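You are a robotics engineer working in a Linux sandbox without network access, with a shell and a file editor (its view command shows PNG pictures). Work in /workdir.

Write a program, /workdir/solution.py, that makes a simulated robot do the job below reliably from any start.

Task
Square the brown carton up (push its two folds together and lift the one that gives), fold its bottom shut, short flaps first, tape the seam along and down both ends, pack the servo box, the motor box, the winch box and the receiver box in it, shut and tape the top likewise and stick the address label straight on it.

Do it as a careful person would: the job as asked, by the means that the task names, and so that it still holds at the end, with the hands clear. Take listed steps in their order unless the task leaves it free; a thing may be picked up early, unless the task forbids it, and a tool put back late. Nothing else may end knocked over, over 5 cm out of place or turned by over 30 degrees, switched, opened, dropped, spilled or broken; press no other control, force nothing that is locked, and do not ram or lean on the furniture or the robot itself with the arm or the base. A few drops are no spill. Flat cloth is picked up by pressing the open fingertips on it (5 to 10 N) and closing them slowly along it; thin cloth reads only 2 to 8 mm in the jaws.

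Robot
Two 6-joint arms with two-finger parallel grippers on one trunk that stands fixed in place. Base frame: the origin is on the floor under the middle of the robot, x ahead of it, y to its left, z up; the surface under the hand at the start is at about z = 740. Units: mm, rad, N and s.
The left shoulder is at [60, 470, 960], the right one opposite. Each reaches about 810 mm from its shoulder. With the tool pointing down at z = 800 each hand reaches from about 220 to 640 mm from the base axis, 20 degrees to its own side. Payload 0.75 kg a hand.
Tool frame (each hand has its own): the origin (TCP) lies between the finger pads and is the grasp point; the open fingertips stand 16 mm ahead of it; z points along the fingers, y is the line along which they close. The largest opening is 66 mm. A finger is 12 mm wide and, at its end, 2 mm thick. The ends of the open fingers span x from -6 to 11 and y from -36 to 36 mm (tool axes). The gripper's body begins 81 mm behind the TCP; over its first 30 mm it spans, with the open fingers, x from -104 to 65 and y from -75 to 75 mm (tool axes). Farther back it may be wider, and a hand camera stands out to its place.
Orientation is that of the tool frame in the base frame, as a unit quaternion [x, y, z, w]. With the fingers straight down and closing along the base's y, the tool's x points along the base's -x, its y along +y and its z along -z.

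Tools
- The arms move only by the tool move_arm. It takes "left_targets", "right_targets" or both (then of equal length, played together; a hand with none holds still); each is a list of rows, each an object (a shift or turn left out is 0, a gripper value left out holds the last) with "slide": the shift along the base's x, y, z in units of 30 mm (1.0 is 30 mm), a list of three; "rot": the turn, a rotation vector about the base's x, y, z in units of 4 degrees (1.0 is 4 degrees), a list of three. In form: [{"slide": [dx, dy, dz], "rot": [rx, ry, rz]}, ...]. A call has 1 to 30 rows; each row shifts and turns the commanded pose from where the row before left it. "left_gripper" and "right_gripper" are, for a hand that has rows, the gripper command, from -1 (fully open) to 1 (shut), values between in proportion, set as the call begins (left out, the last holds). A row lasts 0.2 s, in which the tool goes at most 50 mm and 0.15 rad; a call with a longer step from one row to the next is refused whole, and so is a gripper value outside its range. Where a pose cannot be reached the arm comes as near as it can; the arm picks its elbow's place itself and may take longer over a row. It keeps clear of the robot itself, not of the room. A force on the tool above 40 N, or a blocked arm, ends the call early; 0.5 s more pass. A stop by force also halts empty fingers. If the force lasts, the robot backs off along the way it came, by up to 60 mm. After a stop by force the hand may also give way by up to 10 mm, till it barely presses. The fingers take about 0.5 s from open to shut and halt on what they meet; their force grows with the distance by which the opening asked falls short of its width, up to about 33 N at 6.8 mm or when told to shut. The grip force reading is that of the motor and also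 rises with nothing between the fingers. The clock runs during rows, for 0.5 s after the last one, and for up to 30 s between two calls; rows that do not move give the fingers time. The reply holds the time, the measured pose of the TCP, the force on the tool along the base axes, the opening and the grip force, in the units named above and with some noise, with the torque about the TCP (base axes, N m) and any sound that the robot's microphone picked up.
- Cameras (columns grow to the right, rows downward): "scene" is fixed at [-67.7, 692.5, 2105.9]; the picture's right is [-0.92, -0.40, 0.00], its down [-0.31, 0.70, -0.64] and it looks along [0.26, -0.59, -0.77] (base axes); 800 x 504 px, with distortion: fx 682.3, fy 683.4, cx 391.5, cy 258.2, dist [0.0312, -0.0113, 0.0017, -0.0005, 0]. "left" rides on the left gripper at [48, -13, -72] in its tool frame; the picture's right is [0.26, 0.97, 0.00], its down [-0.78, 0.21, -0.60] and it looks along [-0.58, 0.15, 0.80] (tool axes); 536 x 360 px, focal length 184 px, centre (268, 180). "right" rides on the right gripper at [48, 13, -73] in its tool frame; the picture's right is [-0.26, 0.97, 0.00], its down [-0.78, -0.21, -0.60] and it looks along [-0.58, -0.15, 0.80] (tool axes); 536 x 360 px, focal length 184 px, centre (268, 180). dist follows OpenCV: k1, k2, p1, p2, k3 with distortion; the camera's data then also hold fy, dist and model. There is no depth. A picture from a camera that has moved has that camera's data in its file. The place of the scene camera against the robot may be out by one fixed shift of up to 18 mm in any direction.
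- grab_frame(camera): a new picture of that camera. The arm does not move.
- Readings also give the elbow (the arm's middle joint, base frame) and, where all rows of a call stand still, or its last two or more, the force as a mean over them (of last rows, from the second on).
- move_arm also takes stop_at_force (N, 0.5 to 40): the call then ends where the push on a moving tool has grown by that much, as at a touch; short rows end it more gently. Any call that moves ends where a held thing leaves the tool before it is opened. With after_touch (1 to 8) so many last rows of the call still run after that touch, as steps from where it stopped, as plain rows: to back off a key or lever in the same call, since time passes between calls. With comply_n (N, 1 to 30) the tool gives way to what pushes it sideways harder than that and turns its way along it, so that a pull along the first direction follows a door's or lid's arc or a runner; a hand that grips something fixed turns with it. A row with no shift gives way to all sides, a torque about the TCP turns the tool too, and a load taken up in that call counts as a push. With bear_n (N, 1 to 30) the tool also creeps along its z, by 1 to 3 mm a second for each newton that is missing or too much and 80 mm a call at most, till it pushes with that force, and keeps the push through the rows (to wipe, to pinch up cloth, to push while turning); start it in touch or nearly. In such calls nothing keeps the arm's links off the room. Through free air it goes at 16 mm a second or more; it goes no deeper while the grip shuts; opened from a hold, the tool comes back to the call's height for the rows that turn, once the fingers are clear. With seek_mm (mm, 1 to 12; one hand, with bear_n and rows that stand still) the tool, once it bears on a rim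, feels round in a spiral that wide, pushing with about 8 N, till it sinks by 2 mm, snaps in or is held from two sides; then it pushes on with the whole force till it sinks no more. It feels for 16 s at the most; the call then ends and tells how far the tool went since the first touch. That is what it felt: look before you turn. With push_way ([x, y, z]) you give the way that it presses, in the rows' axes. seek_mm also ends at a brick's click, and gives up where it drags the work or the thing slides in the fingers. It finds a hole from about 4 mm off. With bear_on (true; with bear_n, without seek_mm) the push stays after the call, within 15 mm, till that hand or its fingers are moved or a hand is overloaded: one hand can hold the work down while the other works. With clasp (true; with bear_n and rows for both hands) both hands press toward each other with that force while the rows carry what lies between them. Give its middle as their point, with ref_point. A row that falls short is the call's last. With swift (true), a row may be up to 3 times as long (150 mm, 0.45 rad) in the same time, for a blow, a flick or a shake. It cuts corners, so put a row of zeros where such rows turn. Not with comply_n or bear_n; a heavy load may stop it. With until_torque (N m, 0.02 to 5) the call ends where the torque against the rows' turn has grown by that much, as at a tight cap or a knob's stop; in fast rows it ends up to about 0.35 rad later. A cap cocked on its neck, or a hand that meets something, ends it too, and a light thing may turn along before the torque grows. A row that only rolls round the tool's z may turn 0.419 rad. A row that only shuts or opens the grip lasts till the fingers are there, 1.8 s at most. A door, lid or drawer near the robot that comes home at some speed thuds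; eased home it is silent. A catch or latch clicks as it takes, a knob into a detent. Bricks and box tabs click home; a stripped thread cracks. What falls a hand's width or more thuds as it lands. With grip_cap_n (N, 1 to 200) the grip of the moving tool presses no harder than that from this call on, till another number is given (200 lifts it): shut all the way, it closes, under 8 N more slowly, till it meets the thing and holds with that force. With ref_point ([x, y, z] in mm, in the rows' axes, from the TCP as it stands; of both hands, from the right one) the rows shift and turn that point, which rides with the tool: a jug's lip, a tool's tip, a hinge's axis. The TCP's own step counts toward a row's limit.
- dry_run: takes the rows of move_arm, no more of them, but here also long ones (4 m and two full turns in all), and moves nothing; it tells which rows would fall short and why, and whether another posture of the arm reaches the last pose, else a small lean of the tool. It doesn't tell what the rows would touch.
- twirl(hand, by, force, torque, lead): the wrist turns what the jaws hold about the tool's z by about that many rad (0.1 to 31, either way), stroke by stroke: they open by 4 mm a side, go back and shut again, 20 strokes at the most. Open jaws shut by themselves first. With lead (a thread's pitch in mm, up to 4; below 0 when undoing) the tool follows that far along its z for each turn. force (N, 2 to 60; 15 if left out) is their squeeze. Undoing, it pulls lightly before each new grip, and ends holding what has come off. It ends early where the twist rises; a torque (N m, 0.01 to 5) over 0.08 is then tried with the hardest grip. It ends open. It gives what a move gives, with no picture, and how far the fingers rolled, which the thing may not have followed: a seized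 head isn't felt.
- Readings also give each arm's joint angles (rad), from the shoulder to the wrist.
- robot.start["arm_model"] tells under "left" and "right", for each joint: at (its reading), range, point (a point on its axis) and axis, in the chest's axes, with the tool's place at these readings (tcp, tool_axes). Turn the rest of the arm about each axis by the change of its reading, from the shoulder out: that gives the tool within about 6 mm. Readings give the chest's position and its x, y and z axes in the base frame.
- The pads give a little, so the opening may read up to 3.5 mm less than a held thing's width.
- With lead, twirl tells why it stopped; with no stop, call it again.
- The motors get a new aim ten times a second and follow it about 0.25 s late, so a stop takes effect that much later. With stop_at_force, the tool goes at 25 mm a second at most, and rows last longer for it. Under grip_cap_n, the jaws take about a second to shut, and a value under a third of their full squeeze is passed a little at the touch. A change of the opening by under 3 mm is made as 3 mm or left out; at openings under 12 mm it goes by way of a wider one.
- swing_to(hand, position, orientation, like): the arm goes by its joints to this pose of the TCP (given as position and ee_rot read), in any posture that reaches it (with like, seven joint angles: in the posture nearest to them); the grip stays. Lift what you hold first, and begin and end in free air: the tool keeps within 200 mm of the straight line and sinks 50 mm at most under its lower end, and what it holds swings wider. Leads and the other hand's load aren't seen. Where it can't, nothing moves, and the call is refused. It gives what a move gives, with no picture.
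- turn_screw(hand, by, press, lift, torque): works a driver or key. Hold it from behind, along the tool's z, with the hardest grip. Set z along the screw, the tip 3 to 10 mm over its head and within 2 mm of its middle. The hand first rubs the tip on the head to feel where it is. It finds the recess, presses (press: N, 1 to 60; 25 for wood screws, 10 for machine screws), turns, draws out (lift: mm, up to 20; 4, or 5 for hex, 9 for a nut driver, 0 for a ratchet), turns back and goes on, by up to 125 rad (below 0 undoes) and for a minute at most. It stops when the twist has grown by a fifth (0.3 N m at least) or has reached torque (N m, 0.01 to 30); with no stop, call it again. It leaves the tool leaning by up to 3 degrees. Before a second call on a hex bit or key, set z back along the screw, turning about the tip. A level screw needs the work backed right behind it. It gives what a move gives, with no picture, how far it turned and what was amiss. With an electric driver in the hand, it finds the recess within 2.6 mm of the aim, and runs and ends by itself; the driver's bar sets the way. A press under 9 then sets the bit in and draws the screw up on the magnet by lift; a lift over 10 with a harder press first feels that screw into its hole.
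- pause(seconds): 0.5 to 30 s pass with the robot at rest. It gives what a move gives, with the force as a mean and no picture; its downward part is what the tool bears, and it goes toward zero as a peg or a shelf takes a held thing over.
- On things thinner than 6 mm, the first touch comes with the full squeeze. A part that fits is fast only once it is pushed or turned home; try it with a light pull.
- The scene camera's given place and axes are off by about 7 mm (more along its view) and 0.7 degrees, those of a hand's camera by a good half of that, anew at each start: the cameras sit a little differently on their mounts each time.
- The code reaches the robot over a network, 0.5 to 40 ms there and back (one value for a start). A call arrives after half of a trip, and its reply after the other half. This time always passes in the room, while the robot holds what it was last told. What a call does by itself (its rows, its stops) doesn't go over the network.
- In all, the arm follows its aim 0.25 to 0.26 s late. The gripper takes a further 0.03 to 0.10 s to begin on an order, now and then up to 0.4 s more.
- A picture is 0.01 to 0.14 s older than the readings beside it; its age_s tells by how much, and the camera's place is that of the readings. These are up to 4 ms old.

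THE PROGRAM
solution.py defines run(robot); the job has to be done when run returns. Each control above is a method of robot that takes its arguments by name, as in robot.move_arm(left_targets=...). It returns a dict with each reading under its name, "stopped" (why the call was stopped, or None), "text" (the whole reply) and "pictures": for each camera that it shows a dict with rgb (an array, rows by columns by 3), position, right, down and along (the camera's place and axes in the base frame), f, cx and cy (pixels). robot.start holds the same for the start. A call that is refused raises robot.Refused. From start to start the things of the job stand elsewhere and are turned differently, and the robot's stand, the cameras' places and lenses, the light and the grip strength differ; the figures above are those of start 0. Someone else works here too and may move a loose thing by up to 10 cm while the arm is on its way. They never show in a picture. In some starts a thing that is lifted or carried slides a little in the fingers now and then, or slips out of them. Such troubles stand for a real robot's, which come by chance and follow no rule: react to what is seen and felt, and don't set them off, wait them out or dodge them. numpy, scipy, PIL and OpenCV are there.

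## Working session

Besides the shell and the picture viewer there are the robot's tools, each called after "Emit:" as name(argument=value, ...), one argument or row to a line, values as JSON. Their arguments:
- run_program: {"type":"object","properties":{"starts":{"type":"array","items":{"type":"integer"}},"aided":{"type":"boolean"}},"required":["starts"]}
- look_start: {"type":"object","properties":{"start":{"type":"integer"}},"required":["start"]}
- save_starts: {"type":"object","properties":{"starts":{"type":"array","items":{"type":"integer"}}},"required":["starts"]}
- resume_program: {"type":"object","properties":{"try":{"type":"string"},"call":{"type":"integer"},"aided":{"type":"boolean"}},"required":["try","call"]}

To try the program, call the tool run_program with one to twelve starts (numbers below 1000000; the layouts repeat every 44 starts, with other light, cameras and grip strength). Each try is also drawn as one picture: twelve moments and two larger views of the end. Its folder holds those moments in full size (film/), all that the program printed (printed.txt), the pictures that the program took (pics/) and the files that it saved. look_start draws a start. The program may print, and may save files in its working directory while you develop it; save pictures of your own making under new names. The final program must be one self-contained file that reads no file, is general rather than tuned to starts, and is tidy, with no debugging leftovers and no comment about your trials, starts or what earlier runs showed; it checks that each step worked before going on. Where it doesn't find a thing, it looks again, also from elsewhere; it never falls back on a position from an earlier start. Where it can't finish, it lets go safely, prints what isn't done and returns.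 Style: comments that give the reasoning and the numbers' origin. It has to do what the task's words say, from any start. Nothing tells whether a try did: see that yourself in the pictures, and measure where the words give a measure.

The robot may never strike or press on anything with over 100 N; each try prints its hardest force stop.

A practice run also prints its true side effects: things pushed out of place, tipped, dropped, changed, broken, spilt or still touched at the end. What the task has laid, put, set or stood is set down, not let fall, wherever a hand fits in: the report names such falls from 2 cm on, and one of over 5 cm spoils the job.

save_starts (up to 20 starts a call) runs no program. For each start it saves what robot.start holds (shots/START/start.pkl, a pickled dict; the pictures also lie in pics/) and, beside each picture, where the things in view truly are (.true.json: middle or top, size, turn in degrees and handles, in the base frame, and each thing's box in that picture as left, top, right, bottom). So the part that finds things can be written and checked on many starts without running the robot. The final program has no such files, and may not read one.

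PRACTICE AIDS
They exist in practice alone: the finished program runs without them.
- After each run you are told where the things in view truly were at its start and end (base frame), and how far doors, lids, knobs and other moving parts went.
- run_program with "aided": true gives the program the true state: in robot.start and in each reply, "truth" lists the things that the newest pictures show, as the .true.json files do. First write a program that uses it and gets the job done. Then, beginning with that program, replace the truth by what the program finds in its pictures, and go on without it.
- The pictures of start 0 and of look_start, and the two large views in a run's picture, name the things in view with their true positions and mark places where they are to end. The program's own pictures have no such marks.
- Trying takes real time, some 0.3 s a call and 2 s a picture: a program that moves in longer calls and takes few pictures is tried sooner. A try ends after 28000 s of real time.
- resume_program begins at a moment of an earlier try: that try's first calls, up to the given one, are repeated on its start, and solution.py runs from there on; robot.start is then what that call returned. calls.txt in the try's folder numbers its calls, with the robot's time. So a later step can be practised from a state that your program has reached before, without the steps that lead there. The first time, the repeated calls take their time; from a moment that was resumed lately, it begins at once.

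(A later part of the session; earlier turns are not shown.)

```bash
cd /workdir; cat src/p3_room.py src/p4_plan.py
```

```text
# ---------------------------------------------------------------- what is in the way

class Block:
    """A box: pose of its middle and its half sizes."""

    def __init__(self, pose, size):
        self.pose, self.half = pose, np.asarray(size, float) / 2

    def distance(self, points):
        d = np.abs(self.pose.local(points)) - self.half
        return np.linalg.norm(np.maximum(d, 0), axis=-1) + np.minimum(d.max(-1), 0)


def span(pose, low, high):
    """The block between two corners given in `pose`."""
    low, high = np.asarray(low, float), np.asarray(high, float)
    return Block(pose @ Pose((low + high) / 2), np.abs(high - low))


@lru_cache(maxsize=None)
def hand_balls(width):
    """The gripper as balls (x, y, z, radius) in the tool frame, from its data and its pictures."""
    balls = []
    for s in (1, -1):
        for z, half_x, r, gap in ((14.5, 4, 1.5, 0), (8, 5, 3, 0), (-3, 7, 4.5, 1), (-14, 8, 6.5, 2),
                                  (-27, 10, 9, 3), (-42, 14, 11, 4), (-56, 17, 11, 5), (-70, 14, 11, 5)):
            balls += [(2 + x, s * (width / 2 + gap + r), z, r) for x in (-half_x, half_x)]
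    balls += [(x, y, -91, 13) for x in (-12, 12) for y in np.linspace(-64, 64, 7)]       # rail
    balls += [(52, y, -82, 15) for y in (-12, 12)]                                       # camera
    balls += [(-45, 0, -128, 14)] + [(x, y, z, 17) for x, z in ((-70, -128), (-88, -118)) for y in (-9, 9)]
    balls += [(0, 0, z, 30) for z in (-125, -160, -195)]                                 # wrist
    return np.array(balls, float)


def arm_balls(hand, q, width, load=None):
    """Hand, load and links in the base frame."""
    tool, elbow, wrist = chain(hand, q)
    own = hand_balls(width) if load is None else np.vstack([hand_balls(width), load])
    t = np.linspace(0.1, 1, 7)[:, None]
    links = np.vstack([wrist + t * (elbow - wrist), elbow + t[:5] * (shoulder(hand) - elbow)])
    return np.vstack([np.column_stack([tool(own[:, :3]), own[:, 3]]),
                      np.column_stack([links, np.full(len(links), 42.0)])])


class Blocks:
    """Many blocks, asked at once."""

    def __init__(self, blocks):
        self.R = np.array([b.pose.R for b in blocks])
        self.p = np.array([b.pose.p @ b.pose.R for b in blocks])[:, None]
        self.half = np.array([b.half for b in blocks])[:, None]

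    def clearance(self, balls):
        d = np.abs(balls[:, :3] @ self.R - self.p) - self.half
        return (np.sqrt((np.maximum(d, 0) ** 2).sum(-1)) + np.minimum(d.max(-1), 0) - balls[:, 3]).min()


def clearance(balls, blocks):
    return Blocks(blocks).clearance(balls) if blocks else 999.0


def apart(a, b):
    return (np.linalg.norm(a[:, None, :3] - b[None, :, :3], axis=2) - a[:, None, 3] - b[None, :, 3]).min()


# ---------------------------------------------------------------- the carton

# Sizes between the creases, measured on the pictures. The carton's frame has its origin in the
# middle of the front wall's outer face; x runs from the bottom to the top, y along the wall to the
# left, z toward the back wall. Lying flat or squared up, its axes are about the robot's.
LONG, WIDE, HIGH, FLAP, CARD = 240.0, 170.0, 101.0, 85.0, 3.5
WALLS = ('front', 'left', 'back', 'right')


def carton_plates(shear=np.pi / 2, folds=None):
    """Walls and flaps as name: (pose, length, height) in the carton's frame.

    A plate's y runs along its crease from the pose's origin, x away from it, z into the carton.
    `shear` is the angle between front and left wall, `folds` how far each flap is folded in.
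    """
    up = vec(0, -np.cos(shear), np.sin(shear)) * WIDE
    corners = [vec(0, -LONG / 2, CARD / 2), vec(0, LONG / 2, CARD / 2)]
    corners += [corners[1] + up, corners[0] + up]
    plates = {}
    for k, wall in enumerate(WALLS):
        a, b = corners[k], corners[(k + 1) % 4]
        length = np.linalg.norm(b - a)
        middle = Pose((a + b) / 2, frame(np.cross(X, b - a), x=X))
        plates[wall] = middle @ Pose((-HIGH / 2, 0, 0)), length, HIGH
        crease = HIGH / 2 - (CARD if k % 2 else 0)
        for end, R in (('top', np.eye(3)), ('bottom', rz(np.pi))):
            fold = (folds or {}).get((wall, end), 0.0)
            plates[wall, end] = (middle @ Pose(R @ vec(crease, 0, 0), R @ ry(-fold)),
                                 length - (8 if k % 2 else 3), FLAP)
    return plates


def carton_blocks(pose, shear=np.pi / 2, folds=None, without=()):
    return [span(pose @ p, (0, -length / 2, -CARD / 2), (height, length / 2, CARD / 2))
            for name, (p, length, height) in carton_plates(shear, folds).items() if name not in without]

# ---------------------------------------------------------------- finding a way

def postures(hand, pose, room=0.1):
    """The postures that reach a pose with some room to the joints' stops."""
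    both, slack = inverse(hand, pose)
    return [q for q in both if joint_room(q) > room] if slack > 4 else []


def traced(hand, q, poses, room=0.06):
    """The postures along poses, starting next to q; None if the arm cannot follow them."""
    track = []
    for pose in poses:
        before, q = q, follow(hand, pose, q)
        if inverse(hand, pose)[1] < 3 or joint_room(q) < room or (track and np.abs(q - before).max() > 0.9):
            return None
        track.append(q)
    return track


def between(poses, step=25.0):
    """The poses with more of them put in between."""
    out = [poses[0]]
    for a, b in zip(poses, poses[1:]):
        d, angle = a.gap(b)
        n = int(np.ceil(max(1, d / step, angle * 200 / step)))
        out += [a.toward(b, (i + 1) / n) for i in range(n)]
    return out


class Space:
    """How clear an arm's postures are of the things, the table and the other arm."""

    def __init__(self, body, arm, blocks):
        other = body.other(arm)
        self.hand, self.width, self.load = arm.hand, round(arm.width), arm.load
        self.other = arm_balls(other.hand, other.joints, round(other.width), other.load)
        self.blocks = Blocks(list(blocks) + [span(Pose(), (-400, -1200, 600), (1400, 1200, TABLE))]
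                             + [span(Pose(), (-400, -700, 600), (175, 700, 820))]
                             + [span(Pose(shoulder(h)), (-100, -75, -250), (60, 75, -70)) for h in SIDE])

    def room(self, q):
        balls = arm_balls(self.hand, q, self.width, self.load)
        return min(self.blocks.clearance(balls), apart(balls, self.other) - 10)

    def free(self, a, b, need):
        """Whether the straight way in the joints keeps the clearance that `need` asks for."""
        n = int(np.abs(b - a) @ REACH / 18) + 2
        steps = (a + t * (b - a) for t in np.random.default_rng(0).permutation(np.linspace(0, 1, n)))
        return all(self.room(q) >= need(q) for q in steps)

    def way(self, a, b, margin):
        """Postures from a to b. Near ends that are tight themselves the margin is eased."""
        ends = [(q, self.room(q) - 1.5) for q in (a, b)]

        def need(q):
            return min([margin] + [r + 0.08 * max(0, np.abs(q - e) @ REACH - 30) for e, r in ends])

        rng = np.random.default_rng(1)
        trees = [[(a, None)], [(b, None)]]
        path = [a, b] if self.free(a, b, need) else None
        for k in range(2500):
            if path:
                break
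            mine, theirs = trees[k % 2], trees[1 - k % 2]
            aim = mine[rng.integers(len(mine))][0] + rng.normal(size=6) * rng.choice([25, 60, 130]) / REACH
            if k % 3 == 0:
                here = forward(self.hand, mine[-1][0])
                aim = follow(self.hand, here.shifted(Z * rng.uniform(20, 120) - here.R[:, 2] * rng.uniform(0, 60)),
                             mine[-1][0])
            near = min(mine, key=lambda node: np.abs(node[0] - aim) @ REACH)
            if joint_room(aim) < 0.1 or aim[4] * np.sign(a[4]) < 0.25 or not self.free(near[0], aim, need):
                continue
            mine.append((aim, near))
            meet = min(theirs, key=lambda node: np.abs(node[0] - aim) @ REACH)
            if self.free(aim, meet[0], need):
                halves = [[], []]
                for half, node in zip(halves, (mine[-1], meet)):
                    while node:
                        half.append(node[0])
                        node = node[1]
                path = (halves[0][::-1] + halves[1])[::1 if k % 2 == 0 else -1]
        if not path:
            raise Trouble('the %s arm finds no free way' % self.hand)
        short = [0]
        while short[-1] < len(path) - 1:
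            i = short[-1]
            short.append(next(j for j in range(len(path) - 1, i, -1)
                              if j == i + 1 or self.free(path[i], path[j], need)))
        return [path[i] for i in short]

    def route(self, a, b, margin):
        """As `way`, for any two postures.

        Next to a straight wrist the tool's poses do not tell the two rolls apart, so the wrist
        goes through straight with nothing else moving.
        """
        if a[4] * b[4] > 0:
            return self.way(a, b, margin)
        level = a[4] / (a[4] - b[4])
        for lift in (0, 0.25, 0.5):
            for t in sorted(np.linspace(0, 1, 7), key=lambda t: abs(t - level)):
                ends = [a + t * (b - a) - vec(0, lift, 0, 0, 0, 0) for _ in range(2)]
                ends[0][4], ends[1][4] = 0.3 * np.sign(a[4]), 0.3 * np.sign(b[4])
                if joint_room(ends[0]) > 0.1 and self.free(*ends, lambda q: margin + 10):
                    return self.way(a, ends[0], margin) + self.way(ends[1], b, margin)
        raise Trouble('the %s arm has no room to turn its wrist over' % self.hand)


# About how far the hand's parts go, in mm, for a radian of each joint.
REACH = vec(550, 550, 450, 180, 250, 110)


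def travel(body, arm, goal, blocks, margin=22.0, within=None, step=35.0):
    """Takes the arm round the things to a posture, or to a pose in the nearest posture."""
    if isinstance(goal, Pose):
        choice = postures(arm.hand, goal)
        if not choice:
            raise Trouble('the %s arm cannot reach its place' % arm.hand)
        goal = min(choice, key=lambda q: np.abs(q - arm.joints) @ REACH)
    way = Space(body, arm, blocks).route(arm.joints, goal, margin)
    track = []
    for a, b in zip(way, way[1:]):
        poses = [forward(arm.hand, a + t * (b - a)) for t in np.linspace(0, 1, 9)]
        d, angle = np.max([p.gap(n) for p, n in zip(poses, poses[1:])], axis=0) * 8
        n = int(np.ceil(max(1, d / step, angle * 280 / step, np.abs(b - a).max() * 250 / step)))
        track += [a + (b - a) * (i + 1) / n for i in range(n)]
    stopped = body.play({arm: track}) if track else None
    if stopped:
        raise Trouble('the %s arm met something on its way' % arm.hand)
    if within:
        end = forward(arm.hand, goal)
        if max(np.multiply(arm.pose.gap(end), (1, 150))) > within:
            body.go(arm, end, within=within)


def choose(body, arm, options, blocks, work=(), width=None, enough=15.0, step=30.0):
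    """The best of several lists of poses, with the posture to begin it in and its clearance.

    `blocks` must be kept clear of all along; `work` is what the fingers are meant to touch, so only
    the rest of the hand must keep clear of it, and only in the first two poses.
    """
    space = Space(body, arm, blocks)
    work = Blocks(work) if work else None
    width = round(arm.width if width is None else width)
    best = None
    for poses in options:
        for q in postures(arm.hand, poses[0]):
            dense = between(poses, step)
            track = traced(arm.hand, q, dense)
            if not track:
                continue
            # Soft joints track badly at full stretch, next to a stop and with a straight wrist.
            score = -np.abs(q - arm.joints) @ REACH / 700
            score -= max(0, 35 - min(inverse(arm.hand, p)[1] for p in poses)) / 4
            score -= max(0, 0.3 - min(joint_room(t) for t in track)) * 25
            score -= max(0, 0.4 - min(abs(t[4]) for t in track)) * 50
            room = enough
            for k, t in enumerate(track):
                if best and score + room < best[0]:
                    break
                balls = arm_balls(arm.hand, t, width, arm.load)
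                body_balls = balls[balls[:, 3] > 6]
                room = min(room, space.blocks.clearance(body_balls), apart(balls, space.other) - 5)
                if work and k <= len(between(poses[:2], step)) - 1:
                    room = min(room, work.clearance(balls[balls[:, 3] > 11.5]))
            if not best or score + room > best[0]:
                best = score + room, poses, q, room
    if not best:
        raise Trouble('the %s arm has no posture for its next step' % arm.hand)
    return best[1:]
```

```bash
cd /workdir; cat src/lib.py
```

```text
# development loader: all parts in one namespace
import glob as _g, os as _o, pickle, time, sys
for _f in sorted(_g.glob('/workdir/src/p[0-9]*.py')):
    exec(compile(open(_f).read(), _f, 'exec'), globals())
np.set_printoptions(precision=1, suppress=True, linewidth=170)
OFFS={1:{'right':[-0.83,1.17,-1.28,1.17,2.34,-2.11],'left':[-1.23,-0.33,-0.03,2.79,0.33,0.36]},
      5:{'right':[-0.73,-1.26,1.22,2.45,-1.4,1.3],'left':[0.54,0.81,-0.94,-2.27,0.45,-0.82]}}
def load(f): return pickle.load(open(f,'rb'))
def say(b,arm,tag=''):
    p=arm.pose
    print(f"t={b.reply['time_s']} {tag} {arm.hand[0]} p={p.p} err={p.p-arm.goal.p} {turn_of(p.R@arm.goal.R.T)/RAD} F={arm.force} w={arm.width} {b.reply['stopped'] or ''}",flush=True)
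    for l in b.reply['text'].split('\n'):
        if not l.startswith(('left','right','chest','time_s')): print('   >>',l)
TR={}
def shot(b,c,name=None,quiet=False):
    r=b.robot.grab_frame(camera=c); pic=r['pictures'][c]
    T={t['name']:t for t in r.get('truth',[])}; TR.update(T)
    if name:
        cv2.imwrite(name+'.png',pic['rgb'][:,:,::-1]); pickle.dump((pic,T,{k:v for k,v in b.reply.items() if k!='pictures'}),open(name+'.pkl','wb'))
    if not quiet: print('   ',name,brief(T),flush=True)
    return pic
def brief(T):
    s=''
    for n,t in T.items():
        if n in('brown carton','red tape gun'): s+=f"{n[-6:]} {[int(x) for x in t['centre']]} y{t['yaw']:.0f} t{t['tilt']} | "
    for n,t in sorted(T.items(),key=lambda kv:kv[0].split()[::-1]):
        if 'now' in t: s+=''.join(w[0] for w in n.split()[2:]).upper()+f"={t['now']:.0f} "
    return s
def devbody(robot,start=1):
    b=Body(robot)
    for a in b.arms: a.offset=np.array(OFFS[start][a.hand])*RAD; a.goal=a.pose
    TR.update({t['name']:t for t in robot.start.get('truth',[])})
    return b
def tpose(t,z=None):
    c=np.array(t['centre'],float)
    if z is not None: c[2]=z
    return Pose(c,rz((t['yaw']+90)*RAD))
FIX={1:{'label feeder':dict(centre=[545,82,777],size=[120,118,75],yaw=-90),'leaflet':dict(centre=[730,-218,873],size=[420,193,265],yaw=-90),
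        'red tape gun':dict(centre=[467,-516,769],size=[307,125,58],yaw=4),
        'goods board':dict(centre=[316,133,744],size=[200,190,9],yaw=-93),'servo box':dict(centre=[272,185,765],size=[66,48,32],yaw=-93),
        'motor box':dict(centre=[267,86,769],size=[68,44,40],yaw=-93),'winch box':dict(centre=[366,180,767],size=[64,46,36],yaw=-93),
        'receiver box':dict(centre=[363,90,761],size=[60,44,24],yaw=-94),'address label':dict(centre=[519,82,815],size=[76,114,0],yaw=-90)}}
def gun_blocks(G):
    return [span(G,(-154,-30,-29),(-25,-4,18)),span(G,(-20,-45,-29),(95,63,29)),span(G,(90,-63,-29),(154,-10,29))]
def room(start=1,gun=True):
    T=dict(FIX[start]); T.update(TR); B=[]
    for n in ['goods board','servo box','motor box','winch box','receiver box','address label','label feeder']:
        t=T[n]; B.append(Block(tpose(t),np.array(t['size'])[[1,0,2]]+[0,0,.5]))
    L=tpose(T['leaflet'],740)
    B.append(span(L@Pose((-96,0,0),ry(27*RAD)),(0,-210,0),(150,210,300)))
    if gun: t=T['red tape gun']; B+=gun_blocks(Pose(t['centre'],rz(t['yaw']*RAD)))
    return B
TOP=Block(Pose([600,-200,700]),[1400,1800,80])
def lean(az,tilt,roll):
    """tool pointing down, tilted by `tilt` so that it points toward azimuth az; roll 0 = camera underneath/behind"""
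    return rz(az*RAD)@ry(-tilt*RAD)@DOWN@rz(roll*RAD)
def rank(hand,cands,blocks,width,n=5,cap=15):
    out=[]
    for key,poses in cands:
        for k in (0,1):
            q=inverse(hand,poses[0])[0][k]; c=99; jr=9; re=999
            for P in poses:
                q=follow(hand,P,q); re=min(re,inverse(hand,P)[1]); jr=min(jr,joint_room(q))
                if re<8 or jr<.1: break
                B=arm_balls(hand,q,width); c=min(c,clearance(B,blocks),clearance(B[B[:,3]>5],[TOP]))
            else: out.append((round(c,1),key,k,round(re),round(jr,2)))
    out.sort(key=lambda o:-o[0]); return out[:n]
def tell(b,tag='',arms=None):
    T={t['name']:t for t in b.reply.get('truth',[])}; TR.update(T)
    s=' '.join(f"{a.hand[0]}:err={a.pose.p-a.goal.p} F={a.force.round(0).astype(int)}" for a in (arms or b.arms))
    w=[t['now'] for n,t in T.items() if n.endswith(('left wall','right wall'))]
    print(tag,s,'|',brief({k:v for k,v in T.items() if 'wall' not in k}),'W',w[:1],(b.reply['stopped'] or '')[:70],flush=True)
def campose(pic): return Pose(pic['position'],np.column_stack([pic['right'],pic['down'],pic['along']]))
def truecam(f,hand='right',start=1):
    pic,T,rep=load(f)
    a=Arm(hand); a.offset=np.array(OFFS[start][hand])*RAD; a.read(rep)
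    return pic,a.pose@a.shown.inv()@campose(pic),a,T
def rectify(pic,cam,plane,x0,x1,y0,y1,s=3,step=20):
    """view of plane (its x to the right, y up)"""
    u,v=np.meshgrid(np.arange(x0,x1,1/s),np.arange(y1,y0,-1/s))
    P=cam.local(plane(np.stack([u,v,0*u],-1)))
    z=np.where(P[...,2]>1,P[...,2],1e-3)
    m=cv2.remap(np.ascontiguousarray(pic['rgb'][:,:,::-1]),(pic['f']*P[...,0]/z+pic['cx']).astype('f4'),(pic['f']*P[...,1]/z+pic['cy']).astype('f4'),cv2.INTER_CUBIC)
    o=m.copy()
    for x in range(int(np.ceil(x0/step))*step,int(x1),step): cv2.line(o,(int((x-x0)*s),0),(int((x-x0)*s),9999),(0,255,0),1); cv2.putText(m,str(x),(int((x-x0)*s),12),0,.4,(0,255,255)); cv2.putText(o,str(x),(int((x-x0)*s),12),0,.4,(0,255,255))
    for y in range(int(np.ceil(y0/step))*step,int(y1),step): cv2.line(o,(0,int((y1-y)*s)),(9999,int((y1-y)*s)),(0,255,0),1); cv2.putText(m,str(y),(0,int((y1-y)*s)),0,.4,(0,255,255)); cv2.putText(o,str(y),(0,int((y1-y)*s)),0,.4,(0,255,255))
    return cv2.addWeighted(m,.75,o,.25,0)
def nomcam(hand):
    s=SIDE[hand]
    return Pose([48,-13*s,-72.5],frame([-0.58,0.15*s,0.8],x=vec(0.26*s,0.97,0)))
def lookat(b,arm,at,eye,blocks=(),rolls=range(0,360,15)):
    best=None
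    for roll in rolls:
        P=Pose(eye,frame(np.array(at,float)-eye,y=-Z)@rz(roll*RAD))@nomcam(arm.hand).inv()
        q=follow(arm.hand,P,arm.joints)
        if inverse(arm.hand,P)[1]>10 and joint_room(q)>.15 and clearance(arm_balls(arm.hand,q,66),list(blocks)+[TOP])>8:
            d=np.abs(q-arm.joints).sum()
            if best is None or d<best[0]: best=(d,P)
def raw(b,name):
    for t in b.reply.get('truth',[]):
        if name in t['name']: print('     ',{k:v for k,v in t.items() if k!='box'})
def extra(b):
    for l in b.reply['text'].split('\n'):
        if not l.startswith(('left','right','chest','time_s')): print('   >>',l)
ROLLER=vec(141.5,-50.5,0)
def gunR(beta,yaw=0):
    be=beta*RAD
    return rz(yaw*RAD)@np.column_stack([vec(0,np.cos(be),-np.sin(be)),vec(0,np.sin(be),np.cos(be)),X])
def names(b): print('     ',[t['name'].replace('brown carton','') for t in b.reply.get('truth',[])])
def ang(n):
    t=TR.get('brown carton '+n); return t['now']*RAD if t else 0.
def tcarton(b=None,C=None):
    if b is not None: TR.update({t['name']:t for t in b.reply.get('truth',[])})
    folds={(w,e):ang(f'{w} {e} flap') for w in WALLS for e in ('top','bottom')}
    return carton_blocks(C or tpose(TR['brown carton'],740),ang('left wall'),folds)
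TIP=vec(2,0,16)
def bestR(b,arm,pts,blocks,azs=range(0,360,15),tilts=range(0,91,15),rolls=range(0,360,30),point=TIP,n=3,width=0,show=True,cap=12):
    S=Space(b,arm,blocks); S.width=width; out=[]
    for t in tilts:
        for az in (azs if t else list(azs)[:1]):
            for r in rolls:
                R=lean(az,t,r); P=[placed(point,R,p) for p in pts]
                for q in postures(arm.hand,P[0]):
                    tr=traced(arm.hand,q,between(P,30))
                    if tr is None or min(abs(x[4]) for x in tr)<.25: continue
                    c=99
                    for x in tr:
                        B=arm_balls(arm.hand,x,width,arm.load); B=B[B[:,3]>5]
                        c=min(c,S.blocks.clearance(B),apart(B,S.other))
                        if c<-5: break
                    out.append((min(c,cap)-np.abs(q-arm.joints)@REACH/500,round(c),(az,t,r),q))
    out.sort(key=lambda o:-o[0])
    if show: print(arm.hand,[(o[1],o[2]) for o in out[:n]])
    return lean(*out[0][2]),out[0][3]
def enter(b,arm,poses,blocks,within=2,margin=15):
    """travel to poses[0] in a posture from which all poses can be followed"""
    c=[(np.abs(q-arm.joints)@REACH-400*min(.5,min(abs(x[4]) for x in tr)),i,q) for i,q in enumerate(postures(arm.hand,poses[0])) for tr in [traced(arm.hand,q,between(poses,15))] if tr]
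    if not c: raise Trouble('no posture '+str([(q.round(2)) for q in inverse(arm.hand,poses[0])[0]])+str([round(inverse(arm.hand,p)[1]) for p in poses]))
    travel(b,arm,min(c)[2],blocks,within=within,margin=margin)
def flaps(b,tag='',arms=()):
    T={t['name']:t for t in b.reply.get('truth',[])}; TR.update(T)
    s=' '.join(f"{a.hand[0]}:e={(a.pose.p-a.goal.p).round().astype(int)} F={a.force.round().astype(int)}" for a in arms)
    c=T.get('brown carton'); s+=f" C{[int(x) for x in c['centre']]} y{c['yaw']:.0f} t{c['tilt']} " if c else ' '
    w=[t['now'] if n.endswith(('left wall','right wall')) else 180-t['now'] for n,t in T.items() if n.endswith('wall')]
    s+=f"W={w[0]:.0f} " if w else ''
    s+=' '.join(''.join(w[0] for w in n.split()[2:4]).upper()+f"={t['now']:.0f}" for n,t in sorted(T.items()) if n.endswith('flap') and abs(t['now'])>=1.5)
    print(tag,s,(b.reply['stopped'] or '')[:50],flush=True)
def seeall(b):
    shot(b,'scene',None,True)
def tstate(b,look=True):
    """true carton pose, shear, folds from the newest truth"""
    if look:
        T={}
        for c in ('scene','right','left'):
            T.update({t['name']:t for t in b.robot.grab_frame(camera=c).get('truth',[])})
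            if sum(n.endswith('flap') for n in T)>=7: break
    else: T={t['name']:t for t in b.reply['truth']}
    TR.update(T)
    return tfit(T)
def tfit(T):
    from scipy.optimize import least_squares
    W={n.split()[2]:t for n,t in T.items() if n.endswith('wall')}
    th=[t['now'] if w!='back' else 180-t['now'] for w,t in W.items()]
    th=(th[0] if th else TR['brown carton left wall']['now'])*RAD
    folds={(w,e):ang(f'{w} {e} flap') for w in WALLS for e in ('top','bottom')}
    pl=carton_plates(th,folds); A=[];B=[]
    for n,t in T.items():
        k=n.split()[2:]
        if n=='brown carton': key='front'
        elif n.endswith('wall'): key=k[0]
        elif n.endswith('flap'): key=(k[0],k[1])
        else: continue
        p,l,h=pl[key]; A.append(p([h/2,0,0])); B.append(t['centre'])
    A=np.array(A);B=np.array(B,float)
    R=Rot.align_vectors(B-B.mean(0),A-A.mean(0))[0].as_matrix()
    C=Pose(B.mean(0)-R@A.mean(0),R)
    return C,th,folds
def show(tag,st):
    C,th,f=st
    print(tag,'C',C.p.round(),'x',C.R[:,0].round(2).tolist(),'yaw',round(np.arctan2(-C.R[0,1],C.R[1,1])/RAD),'W',round(th/RAD),' '.join(f'{k[0][0]}{k[1][0]}={v/RAD:.0f}' for k,v in f.items() if abs(v)>1.5*RAD),flush=True)

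def unlean(R,C=None):
    if C is not None: R=C.T@R
    z=R[:,2]; az=np.arctan2(z[1],z[0])/RAD; t=np.arccos(-z[2])/RAD; M=lean(az,t,0).T@R
    return round(az),round(t),round(np.arctan2(M[1,0],M[0,0])/RAD)
def begin(b,arm,options,blocks,work=(),within=2,margin=15,**k):
    t=time.time(); path,q,room=choose(b,arm,options,blocks,work,**k)
    print('  ',arm.hand,'room',round(room),unlean(path[0].R),f'{time.time()-t:.1f}s',flush=True)
    if room<-3: raise Trouble('no room')
    travel(b,arm,q,list(blocks)+list(work),within=within,margin=margin); return path
_take=Body.take
def _loud(self,reply):
    _take(self,reply)
    for l in reply.get('text','').split('\n'):
        if l.strip() and not l.startswith(('left','right','chest','time_s','stops so far')) and not getattr(self,'quiet',False): print('   >>',l[:230],flush=True)
Body.take=_loud
def flap_tip(st,name,phi,r,s=0.,off=2.5):
    C,th,f=st
    p,l,h=carton_plates(th,{name:phi*RAD})[name]
    return (C@p)([r,s,-off])
def foldpath(st,name,angles,roll=90,s=0.,t0=25,r=68,side=0):
    C,th,f=st; H=C@carton_plates(th)[name][0]   # x up along the open flap, z inward
    out=[]
    for a in angles:
        t=t0*np.clip((75-a)/45,0,1)*RAD
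        z=rx(0)@vec(-np.cos(t),np.sin(side*RAD),-np.sin(t))
        R=H.R@frame(z,y=Z*(1 if roll==90 else -1))
        off=2.5+(85-r)*np.sin(max(0,t+21*RAD-a*RAD))
        p=ry(-a*RAD)@vec(r,s,-off)-X*4*np.clip((45-a)/20,0,1)
        out.append(placed(TIP,R,H(p)))
    return out
def bend(b,arm,name,top,RM,tell=True):
    st=tstate(b); opts=bend_opts(st,name,top)
    b.grip(arm,34)
    path=begin(b,arm,opts,RM+carton_blocks(*st,without=[name]),carton_blocks(*st,without=[k for k in carton_plates() if k!=name]))
    b.go(arm,path[1],step=12,within=2); w=b.grip(arm,0)
    b.go(arm,*path[2:-1],step=9); flaps(b,f'bend {name[0]} w={w}',[arm])
    b.grip(arm,26); b.go(arm,path[-1],step=12)
def press(b,arm,name,top,RM,r=62):
    st=tstate(b); show('   ',st); C,th,f=st; a0=f[name]/RAD
    A=list(np.arange(a0,top,12))+[top]
    b.grip(arm,0)
    pts=[flap_tip(st,name,a,r) for a in A]; pts=[pts[0]+Z*45]+pts
    opts=[[placed(TIP,lean(az,t,ro),p) for p in pts] for az,t in [(0,0)]+[(a,t) for a in range(0,360,45) for t in (15,30)] for ro in range(0,360,30)]
    path=begin(b,arm,opts,RM+carton_blocks(*st,without=[name]),carton_blocks(*st,without=[k for k in carton_plates() if k!=name]))
    b.go(arm,*path[1:],step=9); flaps(b,f'press {name[0]}',[arm])
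    b.go(arm,path[-1].shifted(Z*40),path[0].shifted(Z*30),step=15)

class Mock:
    """kinematic stand-in: perfect tracking, no physics"""
    class Refused(Exception): pass
    def __init__(s,q=None):
        s.q={'left':vec(0.981,0.712,0.579,0,1.866,0.977),'right':vec(0.206,0.126,1.677,0,1.349,0.202)}
        LEAD[:]=0; s.q.update(q or {}); s.w={'left':66.,'right':66.}; s.t=0; s.calls=0; s.start=s.reply(); s.truth=[]
    def reply(s):
        r={'time_s':round(s.t,1),'stopped':None,'text':'','pictures':{},'truth':getattr(s,'truth',[])}
        for h in SIDE:
            P=forward(h,s.q[h]); r[h+'_position']=P.p; r[h+'_ee_rot']=Rot.from_matrix(P.R).as_quat()
            r[h+'_joint angles']=np.insert(s.q[h],2,0); r[h+'_gripper_width']=s.w[h]; r[h+'_wrist_force']=np.zeros(3)
        return r
    def move_arm(s,**k):
        s.calls+=1
        for h in SIDE:
            rows=k.get(h+'_targets') or []
            P=forward(h,s.q[h])
            for row in rows:
                P=Pose(P.p+30*np.array(row.get('slide',[0,0,0])),turn(4*RAD*np.array(row.get('rot',[0,0,0]),float))@P.R)
                s.q[h]=follow(h,P,s.q[h])
                if joint_room(s.q[h])<0 or inverse(h,P)[1]<0: print('  MOCK: out of reach',h,P.p,s.q[h].round(2))
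            if h+'_gripper' in k: s.w[h]=(1-k[h+'_gripper'])*33
        s.t+=.5+.2*max(len(k.get(h+'_targets') or []) for h in SIDE)
        return s.reply()
    def swing_to(s,hand,position,orientation,like): s.q[hand]=np.delete(like,2); s.t+=3; s.calls+=1; return s.reply()
    def pause(s,seconds): s.t+=seconds; return s.reply()
def upright(W,psi,bottom_up=True):
    return placed((135.5,0,85),rz(psi*RAD)@ry(90*RAD),vec(*W,740)) if bottom_up else placed((-54,0,85),rz(psi*RAD)@ry(-90*RAD),vec(*W,740))
def bend_opts(st,name,top,r=70):
    C,th,f=st; H,l,_=carton_plates(th)[name]; H=C@H; a0=f.get(name,0)/RAD
    A=list(np.arange(a0,top,12))+[top]; opts=[]
    for sk in (0,-20,20,-40,40,-60,60):
        for s in ((0,-20,20) if name[0] in('left','right') else (0,-70*np.sign(sk))):
            for roll in (1,-1):
                G=Pose([r,s,0],frame(vec(-np.cos(sk*RAD),np.sin(sk*RAD),0),y=Z*roll))
                p=[H@Pose(R=ry(-a*RAD))@G for a in A]
                opts.append([p[0]@Pose([0,0,-50])]+p+[p[-1]@Pose([0,0,-40])])
    return opts
def why(hand,q,width,blocks,names=None,minr=6):
    B=arm_balls(hand,q,width); B0=B; B=B[B[:,3]>minr]; out=[]
    for i,k in enumerate(blocks):
        d=k.distance(B[:,:3])-B[:,3]; j=d.argmin(); out.append((round(d[j]),names[i] if names else i,forward(hand,q).local(B[j,:3]).round().tolist()))
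    return sorted(out,key=lambda o:o[0])[:2]
def dry(run,st,q=None):
    """runs a program on the mock with a fixed carton state"""
    g=run.__globals__; g['tstate']=lambda b,look=True: st[0] if len(st)==1 else st.pop(0); g['flaps']=lambda *a:None
    OFFS[1]={h:[0]*6 for h in SIDE}; m=Mock(q); run(m); print('calls',m.calls,'t',round(m.t))
```

```bash
cd /workdir; for f in close1.py close2.py sq2.py tape1.py sol_a.py solution.py k3.py runs/025_start1/solution.py runs/027_start1/solution.py; do echo "#### $f"; cat $f; done
```

```text
#### close1.py
def rim(st,end):
    C,th,f=st
    c=C([(-50.5 if end=='bottom' else 50.5),-85*np.cos(th),85*np.sin(th)])
    u=C.R[:,1]*np.sign(C.R[:,1]@vec(.6,-.8,0)); u[2]=0
    return Pose(c,frame(Z,x=u))
def onshort(side,phi,r,s,o=3.):
    a=phi*RAD; return vec(side*(120-r*np.sin(a)+o*np.cos(a)),s,-3.5+r*np.cos(a)+o*np.sin(a))
def onlong(side,phi,r,s,o=3.):
    a=phi*RAD; return vec(s,side*(85-r*np.sin(a)+o*np.cos(a)),r*np.cos(a)+o*np.sin(a))
def shorts(b,st,end,RM):
    L,Rt=b.left,b.right; K=rim(st,end); B=RM+carton_blocks(*st); s=42
    b.move({L:[L.pose],Rt:[Rt.pose]},grips={L:0,Rt:66})
    A=[0,15,30,45,60,75,92]
    ol=[[placed(TIP,RL,K(onshort(-1,0,64,s,45)))]+[placed(TIP,RL,K(onshort(-1,a,64-a/7,s))) for a in A] for az in (0,10,20,-10) for t in (40,50,60,70) for r in (0,90,180,270) for RL in [K.R@lean(az,t,r)]]
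    sq=(Pose(st[0]([0,-85*np.cos(st[1]),85*np.sin(st[1])-85]),st[0].R),np.pi/2,{}); S=[('left',end),('right',end)]
    pl=begin(b,L,ol,RM+carton_blocks(*sq,without=S),B)
    RR=K.R@frame(-Z,x=-Y); Bf=vec(2,34*np.sign(RR[:,1]@K.R[:,0]),16)
    pr=[placed(Bf,RR,K(onshort(1,0,110,s,30))),placed(Bf,RR,K(onshort(1,0,68,s,30)))]+[placed(Bf,RR,K(onshort(1,a,68+a/15,s))) for a in A]
    wedge=[placed(TIP,RR,K([x,s,z])) for x,z in ((3,-6),(0,-16),(0,-24))]
    enter(b,Rt,pr+wedge,B); b.go(Rt,pr[1],step=12,within=2)
    b.move({L:pl[1:5],Rt:pr[2:6]},step=7); flaps(b,'45',b.arms)
    b.move({L:pl[5:],Rt:pr[6:]},step=7); flaps(b,'92',b.arms)
    b.go(Rt,*wedge,step=5); flaps(b,'wedge',b.arms)
    b.go(L,pl[-1].shifted(K.R@vec(-15,0,20)),placed(TIP,pl[0].R,K([-170,s,70])),step=12)
    st=tstate(b); show('Lout',st); return st

def longs(b,K,st,end,RM):
    L,Rt=b.left,b.right; C,th,f=st
    fs={('left',end):np.pi/2,('right',end):np.pi/2}
    A=[0,15,30,45,60,75,90]
    ol=[[placed(TIP,RL,K(onlong(-1,0,66,-85,40)))]+[placed(TIP,RL,K(onlong(-1,a,66,-85,3+12*max(0,1-a/60)))) for a in A] for az in (5,15,25,35) for t in (40,50,60,70) for r in (0,180) for RL in [K.R@lean(az,t,r)]]
    near=[n for n in (('front',end),('back',end)) if K.local((C@carton_plates()[n][0]).p)[1]<0]
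    pl=begin(b,L,ol,RM+carton_blocks(C,np.pi/2,fs,without=near),carton_blocks(C,np.pi/2,fs))
    b.go(L,*pl[1:5],step=7); flaps(b,'l45',b.arms)
    b.go(L,*pl[5:],pl[-1].shifted(-Z*4),step=7,press=[L]); flaps(b,'l90',b.arms)
    b.go(Rt,Rt.pose.shifted(Z*130),step=15); st=tstate(b); show('Rout',st); K=rim(st,end)
    opts=[]
    for sg in (1,-1):
        for t in (0,15):
            RR=K.R@rx(t*RAD)@frame(-Z,x=X*sg); Bf=vec(2,34*np.sign(RR[:,1]@K.R[:,1]),16)
            opts.append([placed(Bf,RR,K(onlong(1,0,115,30,22))),placed(Bf,RR,K(onlong(1,0,68,30,22)))]+[placed(Bf,RR,K(onlong(1,a,68,30))) for a in A[:-1]]+[placed(TIP,K.R@frame(-Z,x=X*sg),K([30,-12,0]))])
    pr=begin(b,Rt,opts,RM,carton_blocks(*st))
    b.go(Rt,*pr[1:6],step=7); flaps(b,'r45',b.arms)
    b.go(Rt,*pr[6:],pr[-1].shifted(-Z*3),step=7,press=[Rt]); flaps(b,'r90',b.arms)
    b.go(L,L.pose.shifted(Z*40),step=10,grips={L:60})
    shut=carton_blocks(st[0],np.pi/2,{(w,end):np.pi/2 for w in WALLS})
    ol=[[placed(TIP,RL,K([-80,0,z])) for z in (35,6)] for az in (-30,-40) for t in (35,45,55) for r in (0,180) for RL in [K.R@lean(az,t,r)]]
    pl=begin(b,L,ol,RM+shut)
    b.go(L,pl[1].shifted(-Z*10),step=5,press=[L]); flaps(b,'hold',b.arms)
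    b.go(Rt,Rt.pose.shifted(Z*100),step=15); show('closed',tstate(b))
#### close2.py
def longs2(b,st,end,RM):
    L,Rt=b.left,b.right; K=rim(st,end); A=[0,15,30,45,60,75,90]
    b.take(b.robot.move_arm(left_targets=[{'slide':[0,0,0]}]*10,bear_n=14,push_way=[0,0,-1],bear_on=True)); print('L',K.local(L.pose(TIP)),L.force); flaps(b,'bear')
    opts=[]
    for x in (-35,-20):
      for sg in (1,-1):
        for t in (0,10,20):
            RR=K.R@rx(t*RAD)@frame(-Z,x=X*sg); Bf=vec(2,34*np.sign(RR[:,1]@K.R[:,1]),16)
            opts.append([placed(Bf,RR,K(onlong(1,0,115,x,22))),placed(Bf,RR,K(onlong(1,0,68,x,22)))]+[placed(Bf,RR,K(onlong(1,a,68,x))) for a in A[:-1]]+[placed(TIP,K.R@rx(t*RAD)@frame(-Z,x=X*sg),K([x,-12,0]))])
    pr=begin(b,Rt,opts,RM,carton_blocks(*st))
    b.go(Rt,*pr[1:6],step=7); flaps(b,'r45',b.arms)
    b.go(Rt,*pr[6:],pr[-1].shifted(-Z*3),step=7,press=[Rt]); flaps(b,'r90',b.arms); print('R',K.local(Rt.pose(TIP)))
    b.go(L,L.pose.shifted(Z*50),step=10); b.grip(L,60); st=tstate(b); show('L up',st); K=rim(st,end)
    shut=carton_blocks(st[0],np.pi/2,{(w,end):np.pi/2 for w in WALLS})
    ol=[[placed(TIP,RL,K([-98,0,z])) for z in (35,6)] for az in (0,-15,-30) for t in (35,45,55) for r in (0,180) for RL in [K.R@lean(az,t,r)]]
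    pl=begin(b,L,ol,RM+shut)
    b.go(L,pl[1],step=8,within=2)
    b.take(b.robot.move_arm(left_targets=[{'slide':[0,0,0]}]*15,bear_n=12,push_way=[0,0,-1],bear_on=True)); print('L',K.local(L.pose(TIP)),L.force); flaps(b,'hold')
    b.go(Rt,Rt.pose.shifted(Z*100),step=15); show('closed',tstate(b))
#### sq2.py
def plate(C,th,name): return C@carton_plates(th)[name][0]
def stand(centre,psi,th,end):
    """carton standing with its middle over `centre`"""
    R=rz(psi*RAD)@ry((90 if end=='bottom' else -90)*RAD)
    return placed((135.5 if end=='bottom' else -54,-85*np.cos(th),85*np.sin(th)+1.75),R,vec(*centre,740))
def middle(st): return st[0]([0,-85*np.cos(st[1]),85*np.sin(st[1])+1.75])[:2]
def psi_of(C): return np.arctan2(-C.R[0,1],C.R[1,1])/RAD
def square(b,W,psi,RM):
    L,Rt=b.left,b.right; st=tstate(b); C,th,f=st; BK=('back','bottom'); FR=('front','bottom')
    G=plate(C,th,BK).inv()@Rt.pose; print(G.p)
    m,p0=middle(st),psi_of(C)
    b.go(Rt,*[plate(stand(m+t*(W-m),p0+t*(psi-p0),th,'bottom'),th,BK)@G for t in (.33,.67,1)],step=12,within=2)
    st=tstate(b); show('placed',st); C,th,f=st; m,p0=middle(st),psi_of(C)
    G=plate(C,th,BK).inv()@Rt.pose; G=Pose([64,-80,0],G.R)
    b.grip(Rt,24); b.go(Rt,plate(C,th,BK)@G,step=15,within=2); b.grip(Rt,0)
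    way=[(stand(m+t*(W-m),p0+t*(psi-p0),a,'bottom'),a) for t in (0,.5,1) for a in [th+t*(93*RAD-th)]]
    opts=[]
    for sk in (-20,-35,-50):
        for roll in (1,-1):
            g=Pose([68,-55,0],frame(vec(-np.cos(sk*RAD),-np.sin(sk*RAD),0),y=Z*roll))
            p=[plate(c,a,FR)@g for c,a in way]
            opts.append([p[0]@Pose([0,0,-50])]+p)
    b.grip(L,40)
    pl=begin(b,L,opts,RM+carton_blocks(*st,without=[FR]),carton_blocks(*st,without=[k for k in carton_plates() if k!=FR]))
    print(C.local(pl[1].p))
    b.go(L,pl[1],step=12,within=2); print('w',b.grip(L,0))
    b.move({L:pl[2:],Rt:[plate(c,a,BK)@G for c,a in way[1:]]},step=6); flaps(b,'sq',b.arms)
    b.move({L:[L.goal],Rt:[Rt.goal]}); flaps(b,'sq',b.arms)
    b.move({L:[L.goal],Rt:[Rt.goal]},grips={L:30,Rt:30},rest=2)
    b.move({a:[a.pose@Pose([0,0,-60])] for a in b.arms},step=15)
    st=tstate(b); show('free',st); return st
def vcatch(C,th,R,h,width=66):
    """tool pose whose open fingertips touch front and left wall on both sides of their corner"""
    c=C([-50.5-h,120,0]); n1=-C.R[:,2]; d=C.R@vec(0,-np.cos(th),np.sin(th)); n2=np.cross(d,Z); n2*=np.sign(n2@C.R[:,1])
    y=R[:,1]*np.sign(R[:,1]@n1)
    p=np.linalg.solve([n1,n2,Z],[n1@(c-y*width/2),n2@(c+y*width/2)+1.75,c[2]])
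    return placed(TIP,R,p)
def square2(b,W,psi,RM):
    L,Rt=b.left,b.right; st=tstate(b); C,th,f=st; BK=('back','bottom')
    G=plate(C,th,BK).inv()@Rt.pose; m,p0=middle(st),psi_of(C)
    way=[(stand(m+t*(W-m),p0+t*(psi-p0),a,'bottom'),a) for t in (0,.5,1) for a in [th+t*(95*RAD-th)]]
    opts=[]
    for az in (-15,-25,-35):
        for t in (55,70,85):
            for roll in (0,180):
                R=lean(az,t,roll); p=[vcatch(c,a,R,20) for c,a in way]
                opts.append([p[0].shifted(-rz(az*RAD)@X*50)]+p)
    b.grip(L,66)
    pl=begin(b,L,opts,RM,carton_blocks(*st))
    b.go(L,pl[1],step=10,within=2); flaps(b,'in',b.arms)
    b.move({L:pl[2:],Rt:[plate(c,a,BK)@G for c,a in way[1:]]},step=6); flaps(b,'sq',b.arms)
    b.move({L:[L.goal],Rt:[Rt.goal]}); flaps(b,'sq',b.arms)
    b.move({L:[L.goal.shifted(pl[0].p-pl[1].p)],Rt:[Rt.goal]},grips={Rt:30},step=10)
    b.go(Rt,Rt.pose@Pose([0,0,-60]),step=15)
    st=tstate(b); show('free',st); return st
#### tape1.py
def tgun(b):
    for c in ("scene","left","right"):
        t={t['name']:t for t in b.robot.grab_frame(camera=c).get('truth',[])}.get('red tape gun')
        if t: return t
GB=np.array([(x,-18,0,22) for x in (-135,-100,-65,-30)]+[(40,7,0,58),(100,-40,0,30),(135,-45,0,28)],float)
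def fetch(b,G,blocks):
    Rt=b.right; R0=G.R@DOWN@rz(np.pi); g=vec(-92,-18.5,4); P=Pose(G(g),R0)
    b.grip(Rt,50); travel(b,Rt,P.shifted(Z*60),blocks,within=3); b.go(Rt,P,within=2,step=10)
    print('w',b.grip(Rt,0)); tip=vec(150,-50,-29)
    arc=lambda phi: Pose(G(tip+ry(phi*RAD)@(g-tip)),R0)
    b.go(Rt,*[arc(p) for p in (8,15,23,30,38,45,52,58)],arc(58).shifted(Z*70),step=15,within=3)
    t=tgun(b); GH=Rt.pose.inv()@Pose(t['centre'],rz(t['yaw']*RAD)@ry(t['tilt']*RAD))
    print('GH',GH.p,turn_of(GH.R)/RAD,GH.local([0,0,0])); Rt.load=np.column_stack([GH(GB[:,:3]),GB[:,3]])
    return GH
def gunat(K,GH,be,x,z,y=0): return placed(ROLLER,K.R@gunR(be,-90),K([x,y,z]))@GH.inv()
def gunsay(b,K,tag):
    t=tgun(b); print(tag,'gunK',K.local(t['centre']),'tilt',t['tilt'],'F',b.right.force,'e',K.R.T@(b.right.pose.p-b.right.goal.p),[n['name'] for n in b.reply.get('truth',[]) if 'carton' not in n['name'] and 'box' not in n['name']])
GH1=Pose([62,-19.9,75.2],turn(vec(161.7,0.2,78.9)*RAD))
def width(b): return b.right.width
def gunfit(b):
    t=tgun(b); P=b.right.pose; c=P.local(t['centre']); h=P.local(t['handles'][0]); d=c-h
    piv=np.arctan2(d[2],d[0]); R=DOWN.T@rz(np.pi).T@np.eye(3); R=(DOWN@rz(np.pi)).T@ry(piv)
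    GH=Pose((c+h)/2-R@vec(-46.5,-8.35,0),R); print('pivot',round(piv/RAD,1),'grip',GH.local([0,0,0]),'dy',round(d[1],1))
    b.right.load=np.column_stack([GH(GB[:,:3]),GB[:,3]]); return GH
def rollsay(b,K,tag):
    t=tgun(b); c=K.local(t['centre']); h=K.local(t['handles'][0]); d=c-h; L=np.hypot(d[0],d[2])
    gx=unit(ry(np.arctan2(16.7,93))@d); gy=np.cross(-Y,gx)
    print(tag,'roller',c+141.5*gx-50.5*gy,'beta',round(np.arctan2(-gx[2],gx[0])/RAD),'e',K.R.T@(b.right.pose.p-b.right.goal.p),flush=True)
def fetch2(b,G,blocks,gx=-45,piv=0):
    Rt=b.right; P=Pose(G([gx,-18.5,-2]),G.R@ry(-piv*RAD)@DOWN@rz(np.pi))
    b.grip(Rt,44); travel(b,Rt,P.shifted(Z*60),blocks,within=3); b.go(Rt,P,within=2,step=10)
    print('w',b.grip(Rt,0)); b.go(Rt,P.shifted(Z*30),step=6); b.go(Rt,P.shifted(Z*120),step=15)
    return gunfit(b)
#### sol_a.py
import sys; sys.path.insert(0,'/workdir/src')
from lib import *
for f in ('close1','sq2','tape1'): exec(open(f'/workdir/{f}.py').read())
def run(robot):
    b=devbody(robot); L,Rt=b.left,b.right
    st=tstate(b); K=rim(st,'bottom'); RM=room(gun=False)+carton_blocks(*st)
    GH=fetch2(b,Pose([467,-516,769],rz(4*RAD)),RM)
    g=lambda *a: gunat(K,GH,*a)
    enter(b,Rt,[g(130,165,-65),g(130,135,-65),g(130,130,14),g(95,60,14)],RM); GH=gunfit(b)
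    for i,(be,x) in enumerate(((130,128),(130,118),(130,100))):
        b.go(Rt,g(be,150,-65),step=15,within=2); rollsay(b,K,'free')
        b.go(Rt,g(be,x,-65),step=5,press=[Rt]); rollsay(b,K,f'{be} {x} w={Rt.width}')
        b.go(Rt,g(be,x,-15),step=4,press=[Rt]); rip='heard' in b.reply['text']; rollsay(b,K,'up')
        if rip: break
        if i<2: b.go(Rt,g(be,150,-15),step=15)
    b.go(Rt,g(be,124,8),g(110,118,12),g(97,100,7),step=4,press=[Rt]); rollsay(b,K,'over')
    b.go(Rt,g(95,10,7),step=6,press=[Rt]); flaps(b,'top',[Rt]); rollsay(b,K,'top'); shot(b,'scene','t4',True); shot(b,'left','t5',True)
#### solution.py
import sys; sys.path.insert(0,'/workdir/src')
from lib import *
for f in ('close1','sq2','tape1'): exec(open(f'/workdir/{f}.py').read())
def run(robot):
    b=devbody(robot); L,Rt=b.left,b.right
    st=tstate(b); K=rim(st,'bottom'); RM=room(gun=False)+carton_blocks(*st)
    GH=gunfit(b)
    g=lambda *a: gunat(K,GH,*a)
    enter(b,Rt,[g(130,165,-65),g(130,135,-65),g(130,130,14),g(95,60,14)],RM); print(Rt.joints); GH=gunfit(b)
    for i,(be,x) in enumerate(((130,128),(130,118),(130,100))):
        b.go(Rt,g(be,150,-65),step=15,within=2); rollsay(b,K,'free')
        b.go(Rt,g(be,x,-65),step=5,press=[Rt]); rollsay(b,K,f'{be} {x} w={Rt.width}')
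        b.go(Rt,g(be,x,-15),step=4,press=[Rt]); rip='heard' in b.reply['text']; rollsay(b,K,'up')
        if rip: break
        if i<2: b.go(Rt,g(be,150,-15),step=15)
    b.go(Rt,g(be,124,8),g(110,118,12),g(97,100,7),step=4,press=[Rt]); rollsay(b,K,'over')
    b.go(Rt,g(95,10,7),step=6,press=[Rt]); flaps(b,'top',[Rt]); rollsay(b,K,'top'); shot(b,'scene','t4',True); shot(b,'left','t5',True)
#### k3.py
import sys; sys.path.insert(0,'/workdir'); 
import solution as S; from solution import *
C=stand((387,-163),24,90*RAD,'bottom'); st=(C,1.57,{(w,'bottom'):1.57 for w in WALLS}); K=rim(st,'bottom')
q=lambda h,P:min(inverse(h,P)[0],key=lambda q:abs(q[3]))
R=(DOWN@rz(np.pi)).T@ry(0*RAD); G=placed((-45,-18.5,0),R,(0,0,0))
def tg(b): P=b.right.pose@G; return dict(centre=P.p,handles=[P([-93,-16.7,0])])
S.tgun=tg; S.shot=lambda b,*a:0; S.rollsay=lambda b,*a:print(b.right.joints.round(2),round(inverse('right',b.right.pose)[1]))
dry(run,[st],{'right':q('right',Pose([423,-538,887],rz(4*RAD)@DOWN@rz(np.pi))),'left':q('left',placed(TIP,lean(-65,35,0),K([-97,0,8])))})
#### runs/025_start1/solution.py
import sys; sys.path.insert(0,'/workdir/src')
from lib import *
def run(robot):
    b=devbody(robot); L,Rt=b.left,b.right
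    C=tpose(TR['brown carton'],740)
    RL=lean(-75,35,270); pl=lambda y,z: placed(TIP,RL,C([10,y,z]))
    RR=lean(90,20,90); s=-np.sign(RR[1,1]); F=vec(2,33*s,16)
    pr=lambda y,z: placed(F,RR,C([0,y,z]))
    b.move({L:[pl(135,150)],Rt:[pr(-305,120)]},grips={L:0})
    b.go(L,pl(128,30),within=2); b.go(Rt,pr(-303,30),within=2)
    b.go(L,pl(125,1),within=2,step=10); b.go(Rt,pr(-301,2),within=2,step=10)
    b.go(Rt,pr(-256,2),step=4,press=[Rt]); flaps(b,'push',b.arms)
    b.go(Rt,*[pr(-258+z*z/340,z) for z in (10,20,30,40,55)],step=4,press=[Rt]); flaps(b,'z55',b.arms)
    def arc(th,dy,dz):
        b.go(Rt,pr(dy-170*np.cos(th*RAD),170*np.sin(th*RAD)-dz),step=6,press=[Rt]); flaps(b,f'th{th}',b.arms)
    for th in (30,40,50,60,70): arc(th,-105,14)
    arc(80,-107,24)
    b.go(L,pl(150,4),step=6); flaps(b,'lout',b.arms)
    b.go(L,pl(160,40),pl(260,200),step=20)
    for th in (90,100,110,120,130,140): arc(th,-110-(th-90)*.4,24)
    for th in (130,120,110,100,90,80,70,60,50): arc(th,-120-max(0,th-90)*.4,14)
    b.go(Rt,Rt.pose.shifted([0,-15,10]),Rt.pose.shifted([0,-20,100]))
    st=tstate(b); show('free',st)
#### runs/027_start1/solution.py
import sys; sys.path.insert(0,'/workdir/src')
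from lib import *
def run(robot):
    b=devbody(robot); L,Rt=b.left,b.right
    st=tstate(b); show('0',st); RM=room(); C,th,f=st
    b.go(L,L.pose.shifted([-30,60,60]))
    h=170*np.sin(th); yc=-85*np.cos(th)
    b.grip(Rt,60)
    W=vec(345,-130,740); psi=-70*RAD
    def cart(al,ps,P): return placed((135.5,yc,0),rz(ps)@ry(al*RAD),P)
    P0=C([135.5,yc,0]); P1=W-rz(psi)@vec(h/2,0,0); Pm=W-vec(h/2,0,0)
    cs=[cart(a,C.yaw*(1-t),P0+t*(Pm-P0)) for a,t in ((25,0.05),(35,.3),(50,.75),(65,1),(78,1),(90,1))]
    cs+=[cart(90,psi*t,W-rz(psi*t)@vec(h/2,0,0)+Z*3) for t in (.33,.67,1)]
    opts=[]
    for az in (0,15,30,45):
        for roll in (90,270):
            G=Pose([-60,0,0],lean(az,90,roll)); K=Pose([-50.5,yc,h+2])
            g=C@K@Pose(R=ry(27*RAD))@G
            opts.append([(g@Pose([0,0,-50])).shifted(-Z*14),g.shifted(-Z*14),g]+[c@K@G for c in cs])
    path=begin(b,Rt,opts,RM,carton_blocks(*st)); say(b,Rt)
    b.go(Rt,path[1],step=10,within=2); say(b,Rt); b.go(Rt,path[2],step=4,grips={Rt:0},rest=2); print('w',Rt.width); flaps(b,'grip',[Rt])
    b.go(Rt,*path[3:5],step=12); show('35',tstate(b))
    b.go(Rt,*path[5:7],step=12); show('65',tstate(b))
    b.go(Rt,*path[7:9],step=12); show('90',tstate(b))
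    b.go(Rt,*path[9:],step=15); show('yaw',tstate(b))
    b.go(Rt,path[-1].shifted(-Z*3),within=2)
    b.grip(Rt,40); b.go(Rt,Rt.pose.shifted(-Rt.pose.R[:,2]*80)); st=tstate(b); show('free',st)
```

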